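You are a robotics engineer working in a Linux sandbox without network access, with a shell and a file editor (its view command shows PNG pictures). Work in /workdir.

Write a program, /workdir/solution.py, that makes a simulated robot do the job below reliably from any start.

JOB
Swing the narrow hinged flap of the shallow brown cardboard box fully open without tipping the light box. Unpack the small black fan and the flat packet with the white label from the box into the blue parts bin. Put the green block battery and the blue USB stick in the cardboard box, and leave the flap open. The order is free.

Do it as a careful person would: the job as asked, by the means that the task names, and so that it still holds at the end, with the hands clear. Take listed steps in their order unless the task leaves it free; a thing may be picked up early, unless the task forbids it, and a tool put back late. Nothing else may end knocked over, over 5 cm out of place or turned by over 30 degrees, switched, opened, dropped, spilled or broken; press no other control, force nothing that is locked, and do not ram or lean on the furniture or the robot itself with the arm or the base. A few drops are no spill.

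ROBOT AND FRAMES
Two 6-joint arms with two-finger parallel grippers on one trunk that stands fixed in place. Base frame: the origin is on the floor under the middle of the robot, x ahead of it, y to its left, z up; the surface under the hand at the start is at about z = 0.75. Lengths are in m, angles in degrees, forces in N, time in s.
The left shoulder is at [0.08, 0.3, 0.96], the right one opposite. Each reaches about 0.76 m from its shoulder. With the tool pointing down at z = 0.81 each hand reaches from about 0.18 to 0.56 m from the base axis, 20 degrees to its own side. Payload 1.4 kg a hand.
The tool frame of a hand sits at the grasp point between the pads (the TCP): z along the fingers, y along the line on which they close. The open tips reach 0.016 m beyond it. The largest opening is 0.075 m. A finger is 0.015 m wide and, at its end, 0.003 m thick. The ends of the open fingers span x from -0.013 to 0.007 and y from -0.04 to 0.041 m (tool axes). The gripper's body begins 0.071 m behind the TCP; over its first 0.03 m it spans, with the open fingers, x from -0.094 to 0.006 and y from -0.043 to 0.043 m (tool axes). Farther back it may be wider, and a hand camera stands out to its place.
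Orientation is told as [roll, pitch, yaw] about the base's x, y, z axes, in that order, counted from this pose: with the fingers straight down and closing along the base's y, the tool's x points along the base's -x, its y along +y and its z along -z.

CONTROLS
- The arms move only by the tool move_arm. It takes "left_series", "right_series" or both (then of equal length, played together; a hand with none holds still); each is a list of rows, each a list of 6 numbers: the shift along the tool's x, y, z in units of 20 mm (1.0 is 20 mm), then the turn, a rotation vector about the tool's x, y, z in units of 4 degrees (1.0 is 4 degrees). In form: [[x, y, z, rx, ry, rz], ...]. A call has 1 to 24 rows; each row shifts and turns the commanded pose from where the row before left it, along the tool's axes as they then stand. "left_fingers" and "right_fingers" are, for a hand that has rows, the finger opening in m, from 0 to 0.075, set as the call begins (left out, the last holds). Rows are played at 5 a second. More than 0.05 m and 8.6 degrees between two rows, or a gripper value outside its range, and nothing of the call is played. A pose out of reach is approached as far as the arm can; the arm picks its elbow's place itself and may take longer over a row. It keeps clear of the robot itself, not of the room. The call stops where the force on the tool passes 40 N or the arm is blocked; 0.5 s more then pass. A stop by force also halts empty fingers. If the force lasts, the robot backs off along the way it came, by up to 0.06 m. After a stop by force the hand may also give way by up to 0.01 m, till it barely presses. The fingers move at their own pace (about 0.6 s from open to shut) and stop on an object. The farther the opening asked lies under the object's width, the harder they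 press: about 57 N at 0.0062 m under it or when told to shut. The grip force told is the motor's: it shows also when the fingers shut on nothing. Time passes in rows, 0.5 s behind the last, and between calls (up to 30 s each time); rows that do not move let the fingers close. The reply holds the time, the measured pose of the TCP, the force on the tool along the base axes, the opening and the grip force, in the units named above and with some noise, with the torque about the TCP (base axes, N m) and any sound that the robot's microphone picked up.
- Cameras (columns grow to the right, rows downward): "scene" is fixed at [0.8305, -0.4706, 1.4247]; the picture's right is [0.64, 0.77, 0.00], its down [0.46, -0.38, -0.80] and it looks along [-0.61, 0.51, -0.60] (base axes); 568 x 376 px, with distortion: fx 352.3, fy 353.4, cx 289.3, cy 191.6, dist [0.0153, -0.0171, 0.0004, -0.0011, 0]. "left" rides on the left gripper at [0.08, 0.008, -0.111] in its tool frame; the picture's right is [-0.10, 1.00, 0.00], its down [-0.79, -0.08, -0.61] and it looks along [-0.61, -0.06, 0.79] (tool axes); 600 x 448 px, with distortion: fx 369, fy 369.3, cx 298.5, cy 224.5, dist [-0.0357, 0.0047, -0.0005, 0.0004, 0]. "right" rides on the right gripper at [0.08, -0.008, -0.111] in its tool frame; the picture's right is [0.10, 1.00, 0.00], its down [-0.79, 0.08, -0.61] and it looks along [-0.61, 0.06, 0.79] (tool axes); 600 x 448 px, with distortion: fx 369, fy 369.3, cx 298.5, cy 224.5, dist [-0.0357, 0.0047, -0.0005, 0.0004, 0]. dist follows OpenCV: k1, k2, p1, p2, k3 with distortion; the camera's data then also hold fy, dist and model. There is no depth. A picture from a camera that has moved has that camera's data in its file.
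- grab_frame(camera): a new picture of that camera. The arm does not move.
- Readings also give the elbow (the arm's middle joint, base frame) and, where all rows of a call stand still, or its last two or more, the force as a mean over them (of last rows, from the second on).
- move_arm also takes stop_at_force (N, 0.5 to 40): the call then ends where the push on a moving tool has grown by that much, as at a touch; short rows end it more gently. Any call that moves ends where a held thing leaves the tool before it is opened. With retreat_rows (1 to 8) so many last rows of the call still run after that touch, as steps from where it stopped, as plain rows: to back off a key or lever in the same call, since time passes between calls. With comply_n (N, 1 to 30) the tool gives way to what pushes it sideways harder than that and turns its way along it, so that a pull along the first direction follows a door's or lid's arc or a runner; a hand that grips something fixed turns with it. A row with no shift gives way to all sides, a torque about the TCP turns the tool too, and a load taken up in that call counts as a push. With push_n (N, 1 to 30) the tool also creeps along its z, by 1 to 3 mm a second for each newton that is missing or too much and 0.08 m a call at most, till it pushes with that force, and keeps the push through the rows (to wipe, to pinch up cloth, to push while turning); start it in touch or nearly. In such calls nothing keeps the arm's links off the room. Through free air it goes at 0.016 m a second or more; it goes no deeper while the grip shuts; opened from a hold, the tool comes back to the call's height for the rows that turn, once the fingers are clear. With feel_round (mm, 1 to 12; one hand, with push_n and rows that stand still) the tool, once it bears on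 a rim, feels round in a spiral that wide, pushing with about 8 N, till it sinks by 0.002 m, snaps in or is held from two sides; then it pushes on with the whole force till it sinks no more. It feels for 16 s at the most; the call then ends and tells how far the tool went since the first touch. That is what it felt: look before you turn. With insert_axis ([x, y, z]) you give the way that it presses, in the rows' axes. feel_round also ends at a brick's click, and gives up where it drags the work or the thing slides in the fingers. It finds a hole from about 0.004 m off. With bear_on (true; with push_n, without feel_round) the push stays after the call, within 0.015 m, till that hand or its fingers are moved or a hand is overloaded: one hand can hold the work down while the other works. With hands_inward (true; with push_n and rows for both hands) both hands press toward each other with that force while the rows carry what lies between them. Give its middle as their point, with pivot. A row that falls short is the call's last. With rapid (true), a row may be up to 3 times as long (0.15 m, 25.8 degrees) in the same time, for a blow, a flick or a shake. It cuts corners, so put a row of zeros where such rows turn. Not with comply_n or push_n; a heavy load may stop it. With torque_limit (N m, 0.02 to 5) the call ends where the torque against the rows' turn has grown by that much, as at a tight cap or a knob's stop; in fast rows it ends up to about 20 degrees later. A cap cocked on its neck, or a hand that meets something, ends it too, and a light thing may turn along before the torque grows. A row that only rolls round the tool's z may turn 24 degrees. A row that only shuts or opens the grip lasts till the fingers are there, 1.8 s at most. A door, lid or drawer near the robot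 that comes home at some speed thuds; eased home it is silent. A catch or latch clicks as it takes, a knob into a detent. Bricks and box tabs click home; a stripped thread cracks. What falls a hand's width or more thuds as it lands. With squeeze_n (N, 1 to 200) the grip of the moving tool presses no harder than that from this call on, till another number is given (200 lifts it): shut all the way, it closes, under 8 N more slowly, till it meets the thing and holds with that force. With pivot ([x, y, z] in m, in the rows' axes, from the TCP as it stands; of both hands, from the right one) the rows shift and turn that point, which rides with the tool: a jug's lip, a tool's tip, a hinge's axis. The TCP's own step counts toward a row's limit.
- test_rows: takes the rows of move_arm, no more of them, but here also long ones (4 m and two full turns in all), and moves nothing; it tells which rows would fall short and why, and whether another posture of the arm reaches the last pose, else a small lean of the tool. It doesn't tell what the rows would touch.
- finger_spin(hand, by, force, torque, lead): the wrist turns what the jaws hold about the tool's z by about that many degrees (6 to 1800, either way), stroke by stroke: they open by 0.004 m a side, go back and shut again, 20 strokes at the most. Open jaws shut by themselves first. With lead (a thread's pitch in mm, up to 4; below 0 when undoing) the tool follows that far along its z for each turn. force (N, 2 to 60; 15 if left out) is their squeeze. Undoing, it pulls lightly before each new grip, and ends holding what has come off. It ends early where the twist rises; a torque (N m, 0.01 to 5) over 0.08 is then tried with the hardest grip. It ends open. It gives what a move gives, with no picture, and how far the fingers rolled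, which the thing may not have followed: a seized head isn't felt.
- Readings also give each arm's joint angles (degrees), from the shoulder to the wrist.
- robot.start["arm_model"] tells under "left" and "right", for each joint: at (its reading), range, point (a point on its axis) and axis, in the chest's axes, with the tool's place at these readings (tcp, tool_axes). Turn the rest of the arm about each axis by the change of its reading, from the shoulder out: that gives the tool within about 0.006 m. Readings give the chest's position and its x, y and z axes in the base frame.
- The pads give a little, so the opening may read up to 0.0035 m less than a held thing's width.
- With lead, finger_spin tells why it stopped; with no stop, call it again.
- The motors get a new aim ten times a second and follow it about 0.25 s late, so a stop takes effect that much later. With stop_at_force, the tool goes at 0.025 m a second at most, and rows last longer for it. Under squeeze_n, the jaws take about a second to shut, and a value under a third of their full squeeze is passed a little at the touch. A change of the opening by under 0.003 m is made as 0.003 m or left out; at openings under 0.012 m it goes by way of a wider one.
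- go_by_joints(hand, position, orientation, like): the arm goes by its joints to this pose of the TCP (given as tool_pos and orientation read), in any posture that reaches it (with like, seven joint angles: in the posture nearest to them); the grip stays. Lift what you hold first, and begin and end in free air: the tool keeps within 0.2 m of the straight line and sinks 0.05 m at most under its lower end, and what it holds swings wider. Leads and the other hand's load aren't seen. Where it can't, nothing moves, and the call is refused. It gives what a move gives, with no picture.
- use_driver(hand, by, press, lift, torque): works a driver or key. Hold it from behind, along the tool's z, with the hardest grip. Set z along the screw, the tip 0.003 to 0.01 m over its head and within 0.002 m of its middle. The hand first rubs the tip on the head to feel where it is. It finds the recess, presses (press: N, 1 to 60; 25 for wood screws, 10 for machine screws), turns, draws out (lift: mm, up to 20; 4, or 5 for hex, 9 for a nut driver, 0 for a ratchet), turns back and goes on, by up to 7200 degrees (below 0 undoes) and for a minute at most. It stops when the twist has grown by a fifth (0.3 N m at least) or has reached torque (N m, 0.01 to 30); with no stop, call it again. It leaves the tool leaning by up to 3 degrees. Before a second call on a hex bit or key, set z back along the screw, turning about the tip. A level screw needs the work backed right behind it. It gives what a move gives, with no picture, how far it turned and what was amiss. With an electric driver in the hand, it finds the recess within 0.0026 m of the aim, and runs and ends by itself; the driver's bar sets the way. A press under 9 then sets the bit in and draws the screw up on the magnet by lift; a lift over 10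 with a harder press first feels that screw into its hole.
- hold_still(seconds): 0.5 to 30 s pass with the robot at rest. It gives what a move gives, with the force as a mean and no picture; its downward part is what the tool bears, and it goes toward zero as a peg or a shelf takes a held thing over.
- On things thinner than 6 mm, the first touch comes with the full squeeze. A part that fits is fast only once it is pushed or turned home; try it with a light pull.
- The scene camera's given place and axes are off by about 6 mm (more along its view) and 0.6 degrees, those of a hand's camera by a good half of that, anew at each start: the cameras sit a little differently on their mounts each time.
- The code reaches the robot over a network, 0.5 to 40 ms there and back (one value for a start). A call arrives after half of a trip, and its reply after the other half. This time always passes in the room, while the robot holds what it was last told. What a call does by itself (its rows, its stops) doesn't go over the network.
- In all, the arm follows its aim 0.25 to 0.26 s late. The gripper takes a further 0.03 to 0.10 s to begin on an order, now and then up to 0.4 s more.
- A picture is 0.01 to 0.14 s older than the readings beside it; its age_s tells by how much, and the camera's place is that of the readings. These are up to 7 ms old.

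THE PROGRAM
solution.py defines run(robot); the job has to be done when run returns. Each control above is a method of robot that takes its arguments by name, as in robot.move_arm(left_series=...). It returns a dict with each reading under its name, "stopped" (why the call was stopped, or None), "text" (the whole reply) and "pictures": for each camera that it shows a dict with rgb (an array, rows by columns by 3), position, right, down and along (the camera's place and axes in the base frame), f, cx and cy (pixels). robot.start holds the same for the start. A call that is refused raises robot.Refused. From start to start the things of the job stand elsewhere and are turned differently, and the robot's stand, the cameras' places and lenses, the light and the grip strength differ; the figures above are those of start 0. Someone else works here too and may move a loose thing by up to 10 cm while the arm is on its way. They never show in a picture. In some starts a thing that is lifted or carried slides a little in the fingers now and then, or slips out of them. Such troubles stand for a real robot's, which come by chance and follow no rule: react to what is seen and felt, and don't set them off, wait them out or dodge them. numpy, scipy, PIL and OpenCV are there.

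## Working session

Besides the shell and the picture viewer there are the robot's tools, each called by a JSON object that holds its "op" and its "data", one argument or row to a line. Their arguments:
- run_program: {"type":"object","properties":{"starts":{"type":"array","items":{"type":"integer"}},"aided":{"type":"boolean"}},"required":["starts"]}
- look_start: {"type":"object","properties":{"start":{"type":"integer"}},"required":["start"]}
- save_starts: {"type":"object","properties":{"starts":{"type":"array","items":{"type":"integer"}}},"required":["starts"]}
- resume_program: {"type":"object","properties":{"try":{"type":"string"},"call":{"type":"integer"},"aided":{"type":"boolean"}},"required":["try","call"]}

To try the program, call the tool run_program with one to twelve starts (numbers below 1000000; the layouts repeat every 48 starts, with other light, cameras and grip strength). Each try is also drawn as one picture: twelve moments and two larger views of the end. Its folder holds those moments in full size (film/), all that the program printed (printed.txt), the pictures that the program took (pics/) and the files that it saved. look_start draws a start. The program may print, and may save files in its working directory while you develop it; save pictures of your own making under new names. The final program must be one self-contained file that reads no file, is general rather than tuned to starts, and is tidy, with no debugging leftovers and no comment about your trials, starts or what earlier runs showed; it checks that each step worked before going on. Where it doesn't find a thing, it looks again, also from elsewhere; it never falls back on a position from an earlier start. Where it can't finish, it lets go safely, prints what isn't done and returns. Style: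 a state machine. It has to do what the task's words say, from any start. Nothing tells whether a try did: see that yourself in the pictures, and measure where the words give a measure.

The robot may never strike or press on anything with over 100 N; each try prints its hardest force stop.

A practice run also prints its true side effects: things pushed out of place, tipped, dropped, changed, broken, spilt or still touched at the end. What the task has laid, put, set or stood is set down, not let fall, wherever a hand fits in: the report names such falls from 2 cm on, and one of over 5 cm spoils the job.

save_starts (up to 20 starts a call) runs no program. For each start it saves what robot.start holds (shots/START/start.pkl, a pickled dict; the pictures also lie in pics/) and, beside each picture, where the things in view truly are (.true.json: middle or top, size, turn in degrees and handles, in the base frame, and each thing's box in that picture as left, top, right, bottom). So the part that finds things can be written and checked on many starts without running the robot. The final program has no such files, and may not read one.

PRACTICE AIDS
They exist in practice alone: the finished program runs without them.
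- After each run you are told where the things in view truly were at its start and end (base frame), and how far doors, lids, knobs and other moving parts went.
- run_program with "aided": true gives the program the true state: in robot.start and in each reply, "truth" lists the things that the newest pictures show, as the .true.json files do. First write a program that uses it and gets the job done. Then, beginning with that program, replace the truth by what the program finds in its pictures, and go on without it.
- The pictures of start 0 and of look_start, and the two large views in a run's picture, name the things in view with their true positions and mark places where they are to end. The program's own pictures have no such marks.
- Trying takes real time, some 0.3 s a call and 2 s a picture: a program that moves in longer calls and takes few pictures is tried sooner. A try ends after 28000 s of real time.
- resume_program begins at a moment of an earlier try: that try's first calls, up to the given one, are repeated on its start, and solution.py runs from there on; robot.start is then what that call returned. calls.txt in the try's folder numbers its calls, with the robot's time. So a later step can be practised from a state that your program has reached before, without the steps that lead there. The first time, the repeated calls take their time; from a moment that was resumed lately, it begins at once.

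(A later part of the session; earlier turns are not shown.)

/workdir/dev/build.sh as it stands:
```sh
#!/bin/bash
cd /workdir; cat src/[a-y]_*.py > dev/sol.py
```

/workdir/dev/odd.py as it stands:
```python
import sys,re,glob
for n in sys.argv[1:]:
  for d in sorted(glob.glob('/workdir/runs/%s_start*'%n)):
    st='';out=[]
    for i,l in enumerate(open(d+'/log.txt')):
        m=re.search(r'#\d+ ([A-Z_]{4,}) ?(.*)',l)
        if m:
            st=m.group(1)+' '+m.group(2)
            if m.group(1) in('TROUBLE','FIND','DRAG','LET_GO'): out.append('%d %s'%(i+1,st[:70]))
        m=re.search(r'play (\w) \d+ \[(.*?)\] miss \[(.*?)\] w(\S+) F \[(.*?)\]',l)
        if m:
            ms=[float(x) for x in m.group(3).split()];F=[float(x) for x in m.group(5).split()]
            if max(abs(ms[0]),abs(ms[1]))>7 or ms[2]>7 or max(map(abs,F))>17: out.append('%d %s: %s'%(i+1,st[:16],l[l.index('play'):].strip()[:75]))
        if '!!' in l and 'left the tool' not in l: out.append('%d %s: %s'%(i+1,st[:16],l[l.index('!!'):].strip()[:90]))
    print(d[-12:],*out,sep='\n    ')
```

```bash
cd /workdir && export OMP_NUM_THREADS=1 && python dev/odd.py 033 2>&1 | tail -60; cat dev/mk.sh; wc -l src/*.py solution.py
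```

```text
033_start208
    222 PLACE packet: play r 10 [448 82 778] miss [5.4 3.4 11.6] w54.2 F [-1 1 4]
    223 PLACE packet: play r 2 [447 82 777] miss [5.2 3.4 10.5] w66.2 F [-1 0 3] {'right_fingers'
    318 PLACE battery: play r 9 [497 -136 808] miss [1.3 -0.9 14.0] w16.8 F [5 2 5]
    390 FIND fan fan
033_start209
    176 FIND fan fan
033_start210
    133 FIND fan fan
033_start212
033_start213
    272 FIND stick stick
033_start214
    295 PLAN battery: play r 10 [460 -8 910] miss [3.2 1.7 8.8] w51.9 F [-5 -4 -2]
033_start215
    142 PLACE fan: play r 14 [472 -66 839] miss [2.5 1.8 25.8] w59.4 F [5 3 7]
    143 PLACE fan: play r 10 [462 -71 800] miss [-7.6 -2.6 15.4] w59.4 F [-1 -0 10]
    144 TROUBLE it met something on the way down
    164 PLACE fan: play r 8 [464 -72 800] miss [-5.8 -4.2 15.8] w59.4 F [3 1 9]
    165 PLACE fan: play r 2 [463 -72 803] miss [-6.4 -3.7 17.9] w71.5 F [-2 -1 0] {'right_fing
    173 FIND fan fan
    287 FIND packet packet
    393 FIND fan fan
033_start216
#!/bin/bash
cd /workdir; dev/build.sh
if [ "$1" = final ]; then cp dev/sol.py solution.py; else cat dev/sol.py dev/debug.py $1 > solution.py; fi
python -m py_compile solution.py && wc -l solution.py
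   195 src/a_geometry.py
    97 src/b_view.py
   239 src/c_calibration.py
   227 src/d_finding.py
   158 src/e_hands.py
   163 src/f_bench.py
   334 src/g_planning.py
   531 src/h_job.py
  2018 solution.py
  3962 total
```

```bash
cd /workdir && cat runs/033_start215/printed.txt | head -30; grep -n -i -B12 -A25 "met something" runs/033_start215/log.txt | cut -c1-220 | head -90
```

```text
fan: it met something on the way down
done
132- 216/389 #84   stay bin [28] 0.26 [528 -32 812] yaw 30 [235 148 125]  moved [5 5]
133- 216/390 #84   see box [28] 0.48 [253 -460 765] yaw -35 [210 155 30]  moved [2 -2]
134- 216/390 #84   see packet [28] 0.85 [267 -442 760] yaw 143 [55 45 12]  moved [2 0]
135- 216/390 #84   see stick [28] 0.74 [417 -228 754] yaw 41 [44 18 9]  moved [1 -0]
136- 216/398 #85     view 29 right
137- 216/398 #85   see bin [29, 28] 0.35 [547 17 812] yaw 112 [235 148 125]  moved [24 54]
138- 216/399 #85   stay bin [29, 28] 0.24 [531 -32 812] yaw 31 [235 148 125]  moved [8 5]
139- 216/399 #85   release cost 2.3 [471 -67 766]
140- 216/399 #85 PLACE fan
141- 222/404 #86     play r 6 [468 -68 919] miss [-1.8 -0.2 -3.7] w59.4 F [6 5 1] 
142- 226/410 #87     play r 14 [472 -66 839] miss [2.5 1.8 25.8] w59.4 F [5 3 7] 
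143- 228/415 #88     play r 10 [462 -71 800] miss [-7.6 -2.6 15.4] w59.4 F [-1 -0 10] 
144: 228/415 #88 TROUBLE it met something on the way down
145- 228/415 #88 RECOVER fan
146- 233/426 #90     play r 14 [462 -70 919] miss [0.2 0.6 -10.7] w59.4 F [-6 -3 -2] 
147- 233/426 #90 CARRY fan
148- 235/429 #91     play r 6 [468 -70 908] miss [-1.5 -1.5 -14.4] w59.4 F [-8 -5 -4] 
149- 235/431 #92     view 30 scene
150- 235/432 #92   see battery [30] 0.14 [334 -190 772] yaw 25 [26 18 45]  moved [45 -27]
151- 235/433 #92   stay battery [30] -0.00 [289 -163 772] yaw -13 [26 18 45]  moved [-0 -0]
152- 235/433 #92   see bin [30] 0.27 [544 7 812] yaw 103 [235 148 125]  moved [21 44]
153- 235/434 #92   stay bin [30] 0.26 [528 -32 812] yaw 30 [235 148 125]  moved [5 5]
154- 235/435 #92   see box [30] 0.49 [253 -460 765] yaw -35 [210 155 30]  moved [2 -2]
155- 235/435 #92   see packet [30] 0.85 [267 -441 760] yaw 143 [55 45 12]  moved [2 1]
156- 235/435 #92   see stick [30] 0.74 [417 -228 754] yaw 41 [44 18 9]  moved [1 -0]
157- 235/442 #93     view 31 right
158- 235/442 #93   see bin [31, 30] 0.35 [546 14 812] yaw 107 [235 148 125]  moved [23 51]
159- 235/443 #93   stay bin [31, 30] 0.25 [530 -31 812] yaw 30 [235 148 125]  moved [7 6]
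160- 235/443 #93   release cost 2.3 [471 -67 766]
161- 235/443 #93 PLACE fan
162- 241/448 #94     play r 6 [471 -67 927] miss [1.2 0.9 3.9] w59.4 F [-5 -3 -4] 
163- 244/453 #95     play r 14 [469 -68 815] miss [-1.1 -0.2 2.3] w59.4 F [1 0 1] 
164- 246/456 #96     play r 8 [464 -72 800] miss [-5.8 -4.2 15.8] w59.4 F [3 1 9] 
165- 248/459 #97     play r 2 [463 -72 803] miss [-6.4 -3.7 17.9] w71.5 F [-2 -1 0] {'right_fingers': 0.071}
166- 252/463 #98     play r 14 [469 -70 911] miss [-0.9 -1.9 -11.5] w71.5 F [-2 -1 -2] 
167- 252/464 #99     play r 2 [469 -70 914] miss [-0.4 -2.1 -8.8] w75.0 F [4 3 -1] {'right_fingers': 0.075}
168- 252/466 #100     view 32 right
169- 252/466 #101     view 33 scene
```

```bash
cd /workdir && ls runs/033_start215 runs/033_start215/pics | head -90; grep -n "bin" runs/033_start215/log.txt | cut -c1-170 | head -70
```

```text
runs/033_start215:
calls.txt
dbg.pkl
film
film.png
log.txt
pics
printed.txt
solution.py

runs/033_start215/pics:
000_left.json
000_left.png
000_right.json
000_right.png
000_scene.json
000_scene.png
002_scene.json
002_scene.png
006_scene.json
006_scene.png
009_right.json
009_right.png
011_right.json
011_right.png
014_right.json
014_right.png
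016_right.json
016_right.png
019_right.json
019_right.png
023_right.json
023_right.png
026_right.json
026_right.png
028_right.json
028_right.png
032_left.json
032_left.png
037_left.json
037_left.png
039_left.json
039_left.png
041_left.json
041_left.png
044_left.json
044_left.png
048_left.json
048_left.png
050_left.json
050_left.png
053_scene.json
053_scene.png
056_right.json
056_right.png
059_right.json
059_right.png
072_right.json
072_right.png
076_right.json
076_right.png
077_scene.json
077_scene.png
088_right.json
088_right.png
090_right.json
090_right.png
095_scene.json
095_scene.png
096_right.json
096_right.png
098_right.json
098_right.png
106_scene.json
106_scene.png
107_right.json
107_right.png
115_scene.json
115_scene.png
116_right.json
116_right.png
124_right.json
124_right.png
125_scene.json
125_scene.png
127_right.json
127_right.png
131_scene.json
131_scene.png
132_right.json
4:   2/4 #2   see bin [0] 0.62 [518 -22 812] yaw 31 [235 148 125]  
9:  18/42 #5   see bin [1] 0.62 [518 -22 812] yaw 31 [235 148 125]  moved [0 0]
49:  94/198 #41   see bin [2, 3, 4] 0.81 [523 -37 812] yaw 30 [235 148 125]  moved [4 -16]
50:  94/202 #41   stay bin [2, 3, 4] 0.70 [521 -31 812] yaw 32 [235 148 125]  moved [2 -10]
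105: 180/321 #71   plan right -> bin cost 1.0 lean 0 roll -97 open 75 cpu 1.9
111: 192/337 #75   see bin [25] 0.43 [543 13 812] yaw 109 [235 148 125]  moved [20 50]
112: 192/338 #75   stay bin [25] 0.35 [530 -31 812] yaw 30 [235 148 125]  moved [7 6]
131: 216/388 #84   see bin [28] 0.26 [548 11 812] yaw 106 [235 148 125]  moved [25 48]
132: 216/389 #84   stay bin [28] 0.26 [528 -32 812] yaw 30 [235 148 125]  moved [5 5]
137: 216/398 #85   see bin [29, 28] 0.35 [547 17 812] yaw 112 [235 148 125]  moved [24 54]
138: 216/399 #85   stay bin [29, 28] 0.24 [531 -32 812] yaw 31 [235 148 125]  moved [8 5]
152: 235/433 #92   see bin [30] 0.27 [544 7 812] yaw 103 [235 148 125]  moved [21 44]
153: 235/434 #92   stay bin [30] 0.26 [528 -32 812] yaw 30 [235 148 125]  moved [5 5]
158: 235/442 #93   see bin [31, 30] 0.35 [546 14 812] yaw 107 [235 148 125]  moved [23 51]
159: 235/443 #93   stay bin [31, 30] 0.25 [530 -31 812] yaw 30 [235 148 125]  moved [7 6]
170: 252/467 #101   see bin [32, 33] 0.42 [558 16 812] yaw 120 [235 148 125]  moved [35 53]
171: 252/467 #101   stay bin [32, 33] 0.37 [531 -32 812] yaw 32 [235 148 125]  moved [8 5]
180: 258/480 #103   plan right -> bin cost 3.6 lean 0 roll -81 open 75 cpu 2.3
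185: 267/493 #106   see bin [35] 0.42 [542 8 812] yaw 102 [235 148 125]  moved [19 45]
186: 267/495 #106   stay bin [35] 0.35 [531 -32 812] yaw 36 [235 148 125]  moved [8 5]
205: 291/541 #115   see bin [38] 0.16 [480 -141 812] yaw 30 [235 148 125]  moved [-43 -104]
206: 291/541 #115   stay bin [38] 0.11 [528 -31 812] yaw 29 [235 148 125]  moved [5 6]
213: 291/557 #116   see bin [39, 38] 0.55 [599 14 812] yaw 31 [235 148 125]  moved [76 51]
214: 291/557 #116   stay bin [39, 38] 0.26 [528 -29 812] yaw 31 [235 148 125]  moved [5 8]
220: 306/569 #119   see bin [40] 0.43 [543 8 812] yaw 103 [235 148 125]  moved [-56 -6]
221: 306/570 #119   stay bin [40] 0.40 [599 11 812] yaw 31 [235 148 125]  moved [0 -3]
239: 324/603 #128   plan right -> bin cost 3.9 lean 20 roll -33 open 71 cpu 4.7
245: 334/615 #131   see bin [43] 0.42 [543 8 812] yaw 103 [235 148 125]  moved [-56 -6]
246: 334/616 #131   stay bin [43] 0.40 [599 11 812] yaw 31 [235 148 125]  moved [0 -3]
265: 354/653 #140   see bin [46] 0.17 [512 5 812] yaw 108 [235 148 125]  moved [-87 -9]
266: 354/653 #140   stay bin [46] 0.12 [599 10 812] yaw 32 [235 148 125]  moved [0 -4]
272: 354/670 #141   see bin [47, 46] 0.26 [600 9 812] yaw 29 [235 148 125]  moved [1 -5]
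283: 374/694 #149   see bin [48, 49] 0.49 [624 23 812] yaw 30 [235 148 125]  moved [25 9]
284: 374/696 #149   stay bin [48, 49] 0.42 [608 14 812] yaw 30 [235 148 125]  moved [9 0]
303: 404/737 #157   see bin [51] 0.29 [544 5 812] yaw 102 [235 148 125]  moved [-81 -19]
304: 404/738 #157   stay bin [51] 0.26 [624 24 812] yaw 30 [235 148 125]  moved [-1 0]
325: 440/803 #168   see bin [54] 0.40 [550 12 812] yaw 121 [235 148 125]  moved [-75 -12]
326: 440/803 #168   stay bin [54] 0.23 [616 19 812] yaw 29 [235 148 125]  moved [-9 -5]
343: 456/834 #176   plan left -> bin cost 2.6 lean 20 roll -23 open 75 cpu 6.3
349: 468/849 #179   see bin [57] 0.42 [546 18 812] yaw 112 [235 148 125]  moved [-79 -6]
350: 468/850 #179   stay bin [57] 0.23 [616 19 812] yaw 29 [235 148 125]  moved [-9 -5]
369: 496/892 #189   see bin [60] 0.11 [543 15 812] yaw 90 [235 148 125]  moved [-82 -9]
370: 496/892 #189   stay bin [60] 0.07 [624 24 812] yaw 66 [235 148 125]  moved [-1 0]
376: 496/898 #190   see bin [61, 60] 0.15 [635 -20 812] yaw 15 [235 148 125]  moved [10 -44]
377: 496/899 #190   stay bin [61, 60] 0.14 [625 24 812] yaw 143 [235 148 125]  moved [0 0]
389: 515/918 #199   see bin [62, 63] 0.20 [629 -34 812] yaw 56 [235 148 125]  moved [4 -58]
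390: 515/919 #199   stay bin [62, 63] 0.11 [621 33 812] yaw 142 [235 148 125]  moved [-4 9]
406: 539/944 #206   see bin [65] 0.42 [545 19 812] yaw 112 [235 148 125]  moved [-80 -5]
407: 539/944 #206   stay bin [65] 0.23 [616 21 812] yaw 29 [235 148 125]  moved [-9 -3]
425: 562/979 #215   see bin [68] 0.42 [545 19 812] yaw 112 [235 148 125]  moved [-80 -5]
426: 562/979 #215   stay bin [68] 0.23 [616 21 812] yaw 29 [235 148 125]  moved [-9 -3]
454: 589/1020 #228   see bin [72] 0.42 [545 19 812] yaw 112 [235 148 125]  moved [-80 -5]
455: 589/1020 #228   stay bin [72] 0.23 [616 21 812] yaw 29 [235 148 125]  moved [-9 -3]
473: 609/1047 #237   see bin [75] 0.42 [545 19 812] yaw 112 [235 148 125]  moved [-80 -5]
474: 609/1048 #237   stay bin [75] 0.23 [616 21 812] yaw 29 [235 148 125]  moved [-9 -3]
503: 643/1094 #252   see bin [80] 0.57 [609 7 812] yaw 28 [235 148 125]  moved [-16 -17]
504: 643/1095 #252   stay bin [80] 0.49 [620 15 812] yaw 29 [235 148 125]  moved [-5 -9]
```

View /workdir/runs/033_start215/film.png

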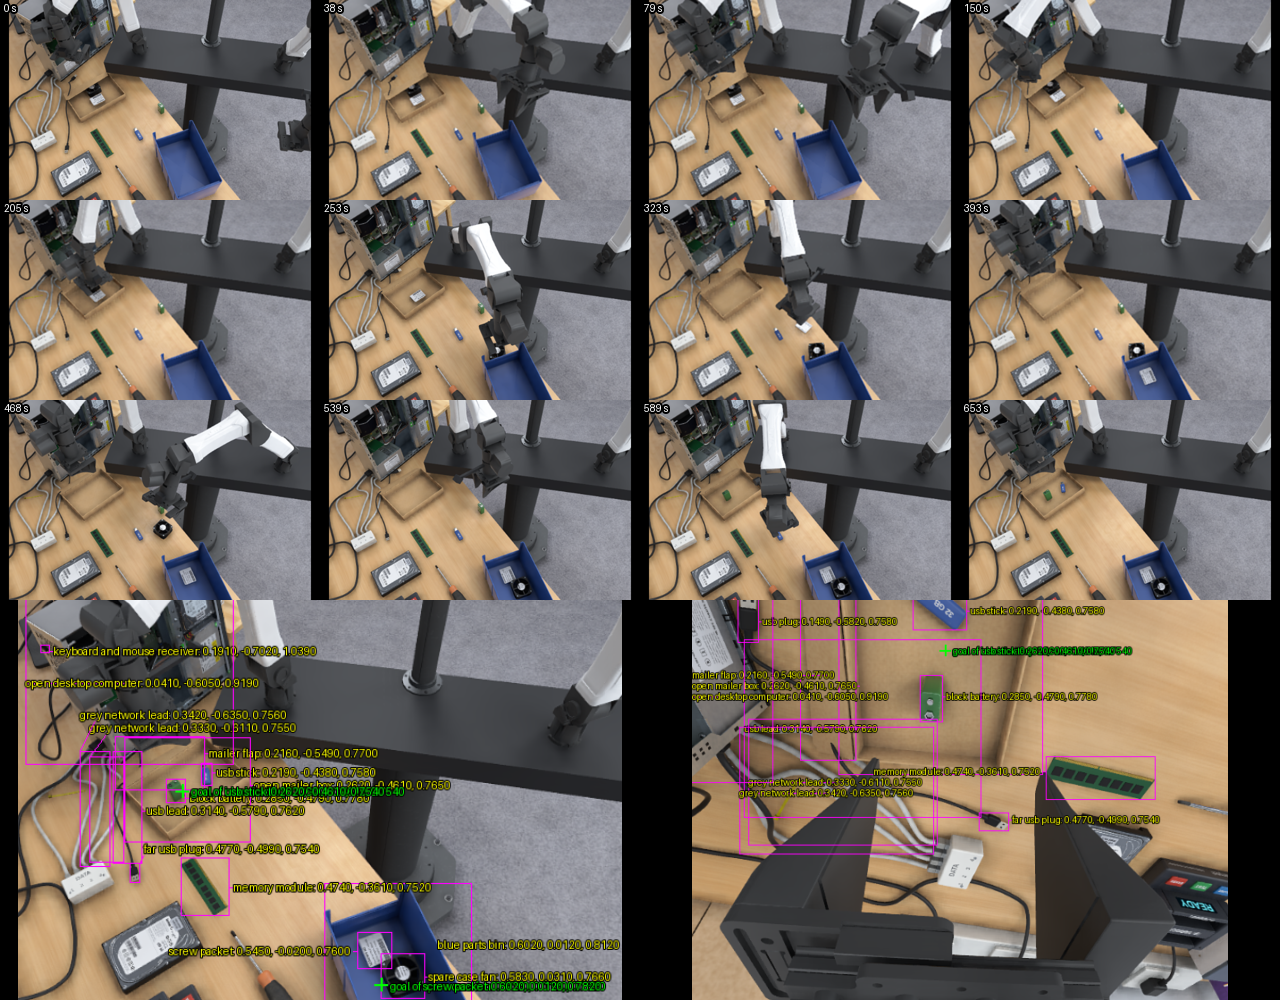

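```bash
cd /workdir && cat src/d_finding.py src/f_bench.py
```

```text
# ---------------------------------------------------------------- finding things

BOX_SIZE = (0.21, 0.155, 0.03)          # x runs along the hinge, y from the hinge to the opposite wall
BIN_SIZE = (0.235, 0.148, 0.125)
FLOOR = 0.004                           # thickness of either one's bottom
HINGE = np.array([0.0, -0.079, 0.014])  # in the box's frame
FLAP_SHUT, FLAP_OPEN = rad(13), rad(203)
FLAP_ENDS = np.array([[-0.095, 0.032], [0.105, 0.052]])     # place along the hinge, and width there
HUB = 0.0118                            # radius of the fan's label
BENCH = np.array([[0.1, -0.65], [0.75, 0.6]])               # where things are searched for

# What each item looks like: its colour, and its body's size in each way that it can rest.
ITEMS = {"fan": ("dark", [(0.06, 0.06, 0.025), (0.06, 0.025, 0.06)]),
         "packet": ("white", [(0.055, 0.045, 0.012)]),
         "battery": ("green", [(0.026, 0.018, 0.045), (0.045, 0.026, 0.018), (0.045, 0.018, 0.026)]),
         "stick": ("blue", [(0.044, 0.018, 0.009), (0.044, 0.009, 0.018)])}


def ramp(value, middle, width):
    return np.clip(0.5 + (value - middle) / width, 0, 1)


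def colour_map(view, colour):
    """How surely each pixel has this colour, judged against the bench's own."""
    if not view.maps:
        red, green, blue = cv2.split(view.log - view.bench)
        light, bluish, greenish = (red + green + blue) / 3, blue - red, green - (red + blue) / 2
        view.maps = {
            "blue": ramp(bluish, 0.74, 0.16),
            "green": ramp(greenish, 0.11, 0.08) * ramp(bluish, 0.75, -0.1) * ramp(light, -1.7, 0.2),
            "dark": ramp(light, -0.8, -0.3) * ramp(bluish, 0.85, -0.2) * ramp(bluish, 0.0, 0.2),
            "white": ramp(light, -0.2, 0.2) * ramp(bluish, 0.24, 0.16) * ramp(bluish, 0.8, -0.1),
            "wood": (ramp(bluish, 0.17, -0.1) * ramp(bluish, -0.55, 0.1) * ramp(np.abs(greenish), 0.09, -0.04)
                     * ramp(light, -1.2, 0.2))}
    return view.maps[colour]


def blobs(view, colour, length):
    """The colour's patches, filled in, less those too long for a thing of this length."""
    if (colour, length) not in view.maps:
        scale = view.lens[0, 0] / (view.position[2] - TABLE)
        found = colour_map(view, colour) * view.usable
        found = cv2.morphologyEx(found, cv2.MORPH_CLOSE, disc(max(1, round(0.0015 * scale))))
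        if colour == "dark":                        # dark things run into shadows and cables
            gaps, _ = ndimage.label(found < 0.5)
            found[(np.bincount(gaps.ravel()) < (0.035 * scale) ** 2)[gaps] & (gaps > 0)] = 1
        else:
            solid = np.zeros(view.shape, np.uint8)
            for outline in cv2.findContours(np.uint8(found > 0.4), cv2.RETR_EXTERNAL, cv2.CHAIN_APPROX_SIMPLE)[0]:
                spread = cv2.minAreaRect(view.ground(outline[:, 0], TABLE + 0.03)[:, :2].astype(np.float32))[1]
                if length > 0.1 or max(spread) < length + 0.045:
                    cv2.fillConvexPoly(solid, cv2.convexHull(outline), 1)
            found = np.maximum(found * cv2.dilate(solid, disc(1)), cv2.erode(solid, disc(1)))
        view.maps[colour, length] = found
    return view.maps[colour, length]


def visible(view, grid, height, screens):
    """Where the view shows this level plane, given upright blocks that stand in the way."""
    seen = grid.warp(view, view.usable.astype(np.uint8), height)
    seen[(grid.points(height) - view.position) @ view.axes[:, 2] < 0.02] = 0
    for block in screens:
        corners = block.corners()
        if corners[:, 2].max() > height:
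            rise = np.clip(corners[:, 2:], height, view.position[2] - 0.02) - view.position[2]
            shadow = grid.pixel(view.position + (corners - view.position) * (height - view.position[2]) / rise)
            cv2.fillConvexPoly(seen, cv2.convexHull(np.round(shadow).astype(np.int32)), 0)
    return seen > 0


def merged(views, maps, known):
    """One map from those of several views, the near ones counting most; zero where nothing is seen."""
    weights = np.array([(view.position[2] - TABLE) ** -2 for view in views], np.float32)[:, None, None]
    return (weights * np.multiply(maps, known)).sum(0) / np.maximum((weights * known).sum(0), weights.min())


def footprint(views, grid, colour, length, heights, screens):
    """1 where both the foot and the top of an upright thing would fall on its colour; -1 on bare ground."""
    maps, known = [], []
    for view in views:
        thing = blobs(view, colour, length)
        bare = sum(colour_map(view, other) for other in ("wood", "blue", "white") if other != colour)
        seen = np.array([visible(view, grid, height, screens) for height in heights])
        thing, bare = (seen * [grid.warp(view, image, height) for height in heights]
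                       for image in (thing, np.minimum(bare, 1 - thing)))
        maps.append(thing.min(0) - bare.max(0))
        known.append(seen.all(0) | (maps[-1] < -0.5))
    return merged(views, maps, known)


def best_match(grid, layers, reach, yaws, near, within):
    """The score, place and yaw at which patterns fit their maps best; if asked, within reach of a place.

    A layer is a function that gives the map on a grid, and one that gives the pattern at level points.
    """
    half = np.ceil(reach / grid.step) * grid.step
    points = Grid([-half, -half], [half - 1e-9, half - 1e-9], grid.step).points(0.0)
    maps = [evidence(grid).astype(np.float32) for evidence, _ in layers]
    away = 0.0 if near is None else norm(grid.points(0.0)[..., :2] - near[:2])
    far = np.float32(0.04 * np.tanh(away / 0.02) + (away > within))
    best = -np.inf, None, None
    for yaw in yaws:
        kernels = np.array([pattern(points @ spin(yaw), grid.step) for _, pattern in layers], np.float32)
        scores = sum(cv2.filter2D(image, -1, kernel, borderType=cv2.BORDER_CONSTANT)
                     for image, kernel in zip(maps, kernels / np.abs(kernels).sum()))
        _, score, _, pixel = cv2.minMaxLoc(scores - far)
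        if score > best[0]:
            best = score, grid.world(pixel, TABLE)[:2], yaw
    return best


def search(layers, reach, steps, turns, near, within):
    """Match coarsely over the bench, or about a place, and then finely."""
    area = BENCH if near is None else near[:2] + np.array([[-1], [1]]) * (reach + within)
    spacing = min(rad(12), 3 * steps[0] / reach)
    _, place, yaw = best_match(Grid(*area, steps[0]), layers, reach, np.arange(*turns, spacing), near, within)
    grid = Grid(place - reach - 3 * steps[0], place + reach + 3 * steps[0], steps[1])
    return best_match(grid, layers, reach, yaw + np.linspace(-1.2, 1.2, 13) * spacing, near, within)


def patch(points, size, step):
    """One inside a rectangle about the origin, zero outside it."""
    return ramp(np.abs(points[..., :2]), np.array(size[:2]) / 2, -step).prod(-1)


def hub_layer(views, height, screens):
    """The round white label amid the fan's dark blades."""
    def evidence(grid):
        maps = [grid.warp(view, colour_map(view, "white") - colour_map(view, "dark"), height) for view in views]
        return merged(views, maps, [visible(view, grid, height, screens) for view in views])

    def pattern(points, step):
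        label, blades = (ramp(norm(points), radius, -step) for radius in (HUB, 1.5 * HUB))
        return label / label.sum() - (blades - label) / (blades - label).sum()

    return evidence, pattern


def find_upright(views, colour, size, foot, screens, near=None, within=0.12, hub=False):
    """The best place for an upright cuboid of this colour, and a score of up to 1."""
    ring, reach = 0.005 + 0.04 * size[0], norm(np.array(size[:2])) / 2 + 0.015
    heights = [foot + size[2]] if colour == "white" else [foot, foot + size[2]]     # only the label is white

    def pattern(points, step):
        body = patch(points, size, step)
        around = patch(points, np.add(size, 2 * ring), step) - body
        return body / body.sum() - around / around.sum()

    layers = [(lambda grid: footprint(views, grid, colour, max(size), heights, screens), pattern)]
    if hub:
        layers.append(hub_layer(views, heights[-1], screens))
    steps = (0.005, 0.001) if size[0] > 0.1 else (0.002, 0.0005)
    score, place, yaw = search(layers, reach, steps, (0, np.pi), near, within)
    return Block.upright(place, yaw, size, foot), score


def relief(views, grid, height):
    """From -1 to 1: how much brighter than its surroundings each spot of cardboard or wood is."""
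    maps, known = [], []
    for view in views:
        wood = (grid.warp(view, colour_map(view, "wood"), height) > 0.5) & visible(view, grid, height, [])
        light = grid.warp(view, view.log.mean(2), height)
        around, weight = (cv2.GaussianBlur(image, (0, 0), 0.005 / grid.step)
                          for image in (light * wood, wood.astype(np.float32)))
        maps.append(np.tanh((light - around / np.maximum(weight, 0.01)) / 0.06))
        known.append(wood)
    return merged(views, maps, known)


def edge(points, start, end, step):
    """A pattern that is bright to the right of a line, and dark to its left."""
    run = np.subtract(end, start)
    along = (points[..., :2] - np.add(start, end) / 2) @ run / norm(run)
    across = (points[..., :2] - start) @ [run[1], -run[0]] / norm(run)
    width = 0.0015 + step / 2
    return (np.abs(along) < norm(run) / 2) * across / width * np.exp(-(across / width) ** 2 / 2)


def flap_edge(angle):
    """The ends of the flap's free edge in the box's frame."""
    return HINGE + np.c_[FLAP_ENDS[:, 0], np.outer(FLAP_ENDS[:, 1], [np.cos(angle), np.sin(angle)])]


def edge_layer(views, height, corners):
    return (lambda grid: relief(views, grid, height),
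            lambda points, step: sum(edge(points, start, end, step) for start, end in zip(corners, corners[1:])))


def find_box(views, near=None, within=0.12, yaw=None, shut=True):
    """The box, by the bright rim around its shaded inside and by the shut flap's edge, and a score of up to 1."""
    rim = [(0.1005, -0.03), (0.1005, 0.0745), (-0.1005, 0.0745), (-0.1005, -0.06)]
    layers = [edge_layer(views, TABLE + BOX_SIZE[2], rim)]
    if shut:
        ends = flap_edge(FLAP_SHUT)
        layers.append(edge_layer(views, TABLE + BOX_SIZE[2] / 2 + ends[:, 2].mean(), ends[:, :2]))
    turns = (0, 2 * np.pi) if yaw is None else (yaw - rad(40), yaw + rad(40))
    score, place, yaw = search(layers, 0.135, (0.002, 0.001), turns, near, within)
    return Block.upright(place, yaw, BOX_SIZE), score


def flap_fits(view, box, angles):
    """For each angle of the flap, how much of its free edge shows as a step in the picture's brightness."""
    ends = box.world([flap_edge(angle) for angle in angles])
    line = view.project(np.linspace(ends[:, 0], ends[:, 1], 44, axis=1)[:, 3:-3])
    across = (line[:, -1] - line[:, 0])[:, ::-1] * [1, -1]
    across = (across / norm(across)[:, None])[:, None]
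    light = view.log.mean(2)
    seen = lookup(view.usable, line) > 0.5
    fits = []
    for shift in (-2, -1, 0, 1, 2):
        rises = np.diff([lookup(light, line + (shift + side) * across) for side in (-4.5, -1.5, 1.5, 4.5)], axis=0)
        step = rises[1] - (rises[0] + rises[2]) / 2         # soft shadows don't count
        fits.append(np.abs((np.tanh(step / 0.05) * seen).sum(1)) / np.maximum(seen.sum(1), 20) - 0.03 * abs(shift))
    return np.max(fits, 0)


def flap_angle(views, box, trust):
    """The flap's angle that the views agree on. Lying open, its edge is faint, so that angle gets some trust."""
    angles = np.arange(FLAP_SHUT, FLAP_OPEN + 0.01, rad(5))
    fits = []
    for view in views:
        _, across, above = box.local(view.position) - HINGE
        edge_on = np.abs(angles - np.arctan2(above, across)) < rad(22)      # the edge then merges with the rim
        fits.append(np.where(edge_on, 0.7, flap_fits(view, box, angles)))
    return angles[np.argmax(np.min(fits, 0) + trust * (angles > FLAP_OPEN - rad(12)))]


# ---------------------------------------------------------------- what stands on the bench

GOALS = {"fan": "bin", "packet": "bin", "battery": "box", "stick": "box"}
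WALLS = {"box": (0.007, 0.0075), "bin": (0.011, 0.007)}         # thickness at the ends and at the sides
SURE = {"box": 0.25, "bin": 0.35, "fan": 0.5, "packet": 0.5, "battery": 0.5, "stick": 0.45}      # least scores
MOVED = 0.015                   # less than this may be the error of a view


def padded(name, block):
    """An item with what sticks out of its coloured body: the plug, at either end, or the terminals."""
    extra = {"stick": 0.014, "battery": 0.003}.get(name, 0.0)
    return block.grown(extra * (block.size == block.size.max()))


class Bench:
    """Where the things are, as last seen."""

    def __init__(self):
        self.things = {}
        self.lost = {}                  # where things were last, that are no longer there
        self.flap = FLAP_SHUT
        self.backdrop = []
        self.grid = Grid(*BENCH, 0.003)
        self.bare = np.zeros(self.grid.size[::-1], np.float32)      # 1 bare wood, -1 cluttered, 0 not seen

    def mark_backdrop(self, margin=0.0):
        """Keep-out space behind the flap, which the upright computer and its leads take."""
        computer = self.things["box"].part([-0.0675, -0.271, 0.154], [0.405, 0.104, 0.34], spin(rad(17)))
        plugs = computer.part([0.22, 0, -0.065], [0.04, 0.1, 0.21])
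        self.backdrop = [computer.grown(margin), plugs.grown(margin)]

    def walls(self, name):
        block, (end, side) = self.things[name], WALLS[name]
        length, width, height = block.size
        return ([block.part([sign * (length - end) / 2, 0, 0], [end, width, height]) for sign in (-1, 1)]
                + [block.part([0, sign * (width - side) / 2, 0], [length, side, height]) for sign in (-1, 1)])

    def flap_shut(self):
        return self.flap < FLAP_OPEN - rad(15)

    def flap_block(self):
        axes, width = turn([self.flap, 0, 0]), FLAP_ENDS[:, 1].max()
        return self.things["box"].part(HINGE + axes[:, 1] * width / 2, [BOX_SIZE[0], width, 0.003], axes)

    def obstacles(self, *but):
        blocks = list(self.backdrop)
        for name, block in self.things.items():
            if name not in but:
                blocks += self.walls(name) if name in WALLS else [padded(name, block)]
        if "box" in self.things and not {"box", "flap"} & set(but):
            blocks.append(self.flap_block())
        return blocks

    def container(self, point):
        """The name of the container that stands under a point, or None."""
        return next((name for name in WALLS if name in self.things and self.things[name].covers(point)), None)

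    def floor(self, point):
        return TABLE + FLOOR * bool(self.container(point))

    def stowed(self, name):
        """Whether an item lies wholly in its container."""
        item, container = self.things.get(name), self.things.get(GOALS[name])
        return bool(item and container and container.covers(item.corners(), 0.002).all())

    def screens(self, name):
        """What may hide a thing in a picture."""
        blocks = self.obstacles(name, *[other for other in ITEMS if name in WALLS])
        return blocks + ROBOT

    def search(self, name, views, last, within=0.115):
        """The best fit of a thing in the views, near its last place or anywhere, and its score."""
        screens, near = self.screens(name), last and last.centre
        if name == "box":
            return find_box(views, near, within, last and last.yaw, shut=not last)
        if name == "bin":
            return find_upright(views, "blue", BIN_SIZE, TABLE, screens, near, within)
        colour, sizes = ITEMS[name]
        if colour == "blue" and "bin" in self.things:       # in a picture it would run into the bin
            views = [view.without(self.things["bin"].grown(0.004)) for view in views]
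        foot = self.floor(near) if last else TABLE
        looks = [(sizes[0], True)] * (name == "fan") + [(size, False) for size in sizes]
        fits = [find_upright(views, colour, size, foot, screens, near, within, hub) for size, hub in looks]
        usual = tuple(last.size) if last else sizes[0]
        best = np.argmax([fit[1] + 0.1 * (size == usual) + 0.08 * hub for fit, (size, hub) in zip(fits, looks)])
        place, (size, hub) = fits[best][0].centre, looks[best]
        if self.floor(place) != foot:
            return find_upright(views, colour, size, self.floor(place), screens, place, 0.008, hub)
        return fits[best]

    def search_box(self, view):
        """The box in one view, where nothing is known yet.

        From afar its rim is faint, so a fit counts for more that holds the packet, with the dark fan toward the flap.
        """
        packet, score = self.search("packet", [view], None)
        grid, fits = Grid(packet.centre - 0.05, packet.centre + 0.05, 0.002), []
        dark = grid.warp(view, colour_map(view, "dark"), LEVEL) > 0.5
        if score > SURE["packet"] and dark.any():
            x, y, _ = grid.points(0.0)[dark].mean(0) - packet.centre
            yaw = np.arctan2(x, -y)
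            box, score = find_box([view], packet.centre + spin(yaw) @ [0, -0.02, 0], 0.02, yaw)
            fits.append((box, score + 0.2))
        return max(fits + [find_box([view])], key=lambda fit: fit[1])

    def refit(self, name, views):
        """Search from the last place, where a move has to fit clearly better than staying put."""
        last = self.things.get(name)
        block, score = self.search(name, views, last)
        if last and norm(block.centre - last.centre) > MOVED:
            stay = self.search(name, views, last, 0.01)
            lead = 0.03 if name == "bin" else 0.15      # so large a patch fits nearly as well a little aside
            if score < max(stay[1] + lead, SURE[name] + 0.1):
                return stay
        return block, score

    def locate(self, name, views, anywhere=False, doubt=0.0):
        """Update a thing's place from the views, and tell whether it was seen."""
        block, score = self.refit(name, views)
        if score < SURE[name] - doubt and name in self.things and anywhere:
            block, score = self.search(name, views, None)
        if score >= SURE[name] - doubt:
            self.things[name] = block
        return score >= SURE[name] - doubt

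    def notice_move(self, name, views):
        """Update a thing's place only if it is clearly no longer there, and tell whether so."""
        block, score = self.refit(name, views)
        moved = score > SURE[name] and norm(block.centre - self.things[name].centre) > MOVED
        if moved:
            self.things[name] = block
        return moved

    def locate_covered_fan(self, views):
        """Under the shut flap only the fan's place along the hinge shows; take it to reach back to the wall."""
        box, size = self.things["box"], ITEMS["fan"][1][0]
        fan, score = find_upright(views, "dark", size, TABLE + FLOOR, self.walls("box"), box.centre, 0.06)
        if score > 0.25:
            place = box.world([box.local(fan.centre)[0], HINGE[1] + WALLS["box"][1] + size[1] / 2, 0])
            self.things["fan"] = Block.upright(place, box.yaw, size, TABLE + FLOOR)

    def slide_box(self, place):
        """Note that the box has been slid to this place, with all that is in it."""
        box = self.things["box"]
        for name, block in self.things.items():
            if box.covers(block.centre):
                self.things[name] = place.part(box.local(block.centre), block.size, box.axes.T @ block.axes)

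    def lose(self, name):
        if name in self.things:
            self.lost[name] = self.things.pop(name).centre

    def note_clutter(self, view):
        seen = visible(view, self.grid, TABLE, [block.grown(0.006) for block in self.obstacles() + ROBOT])
        seen &= norm(self.grid.points(TABLE) - view.position) < 1.5 * (view.position[2] - TABLE)
        self.bare[seen] = 2 * self.grid.warp(view, colour_map(view, "wood"), TABLE)[seen] - 1

    def room(self, points, unseen_counts):
        """Level distance of points from clutter."""
        free = ndimage.median_filter(self.bare, 3) > (0.2 if unseen_counts else -0.2)
        return lookup(ndimage.distance_transform_edt(free) * self.grid.step, self.grid.pixel(points))
```

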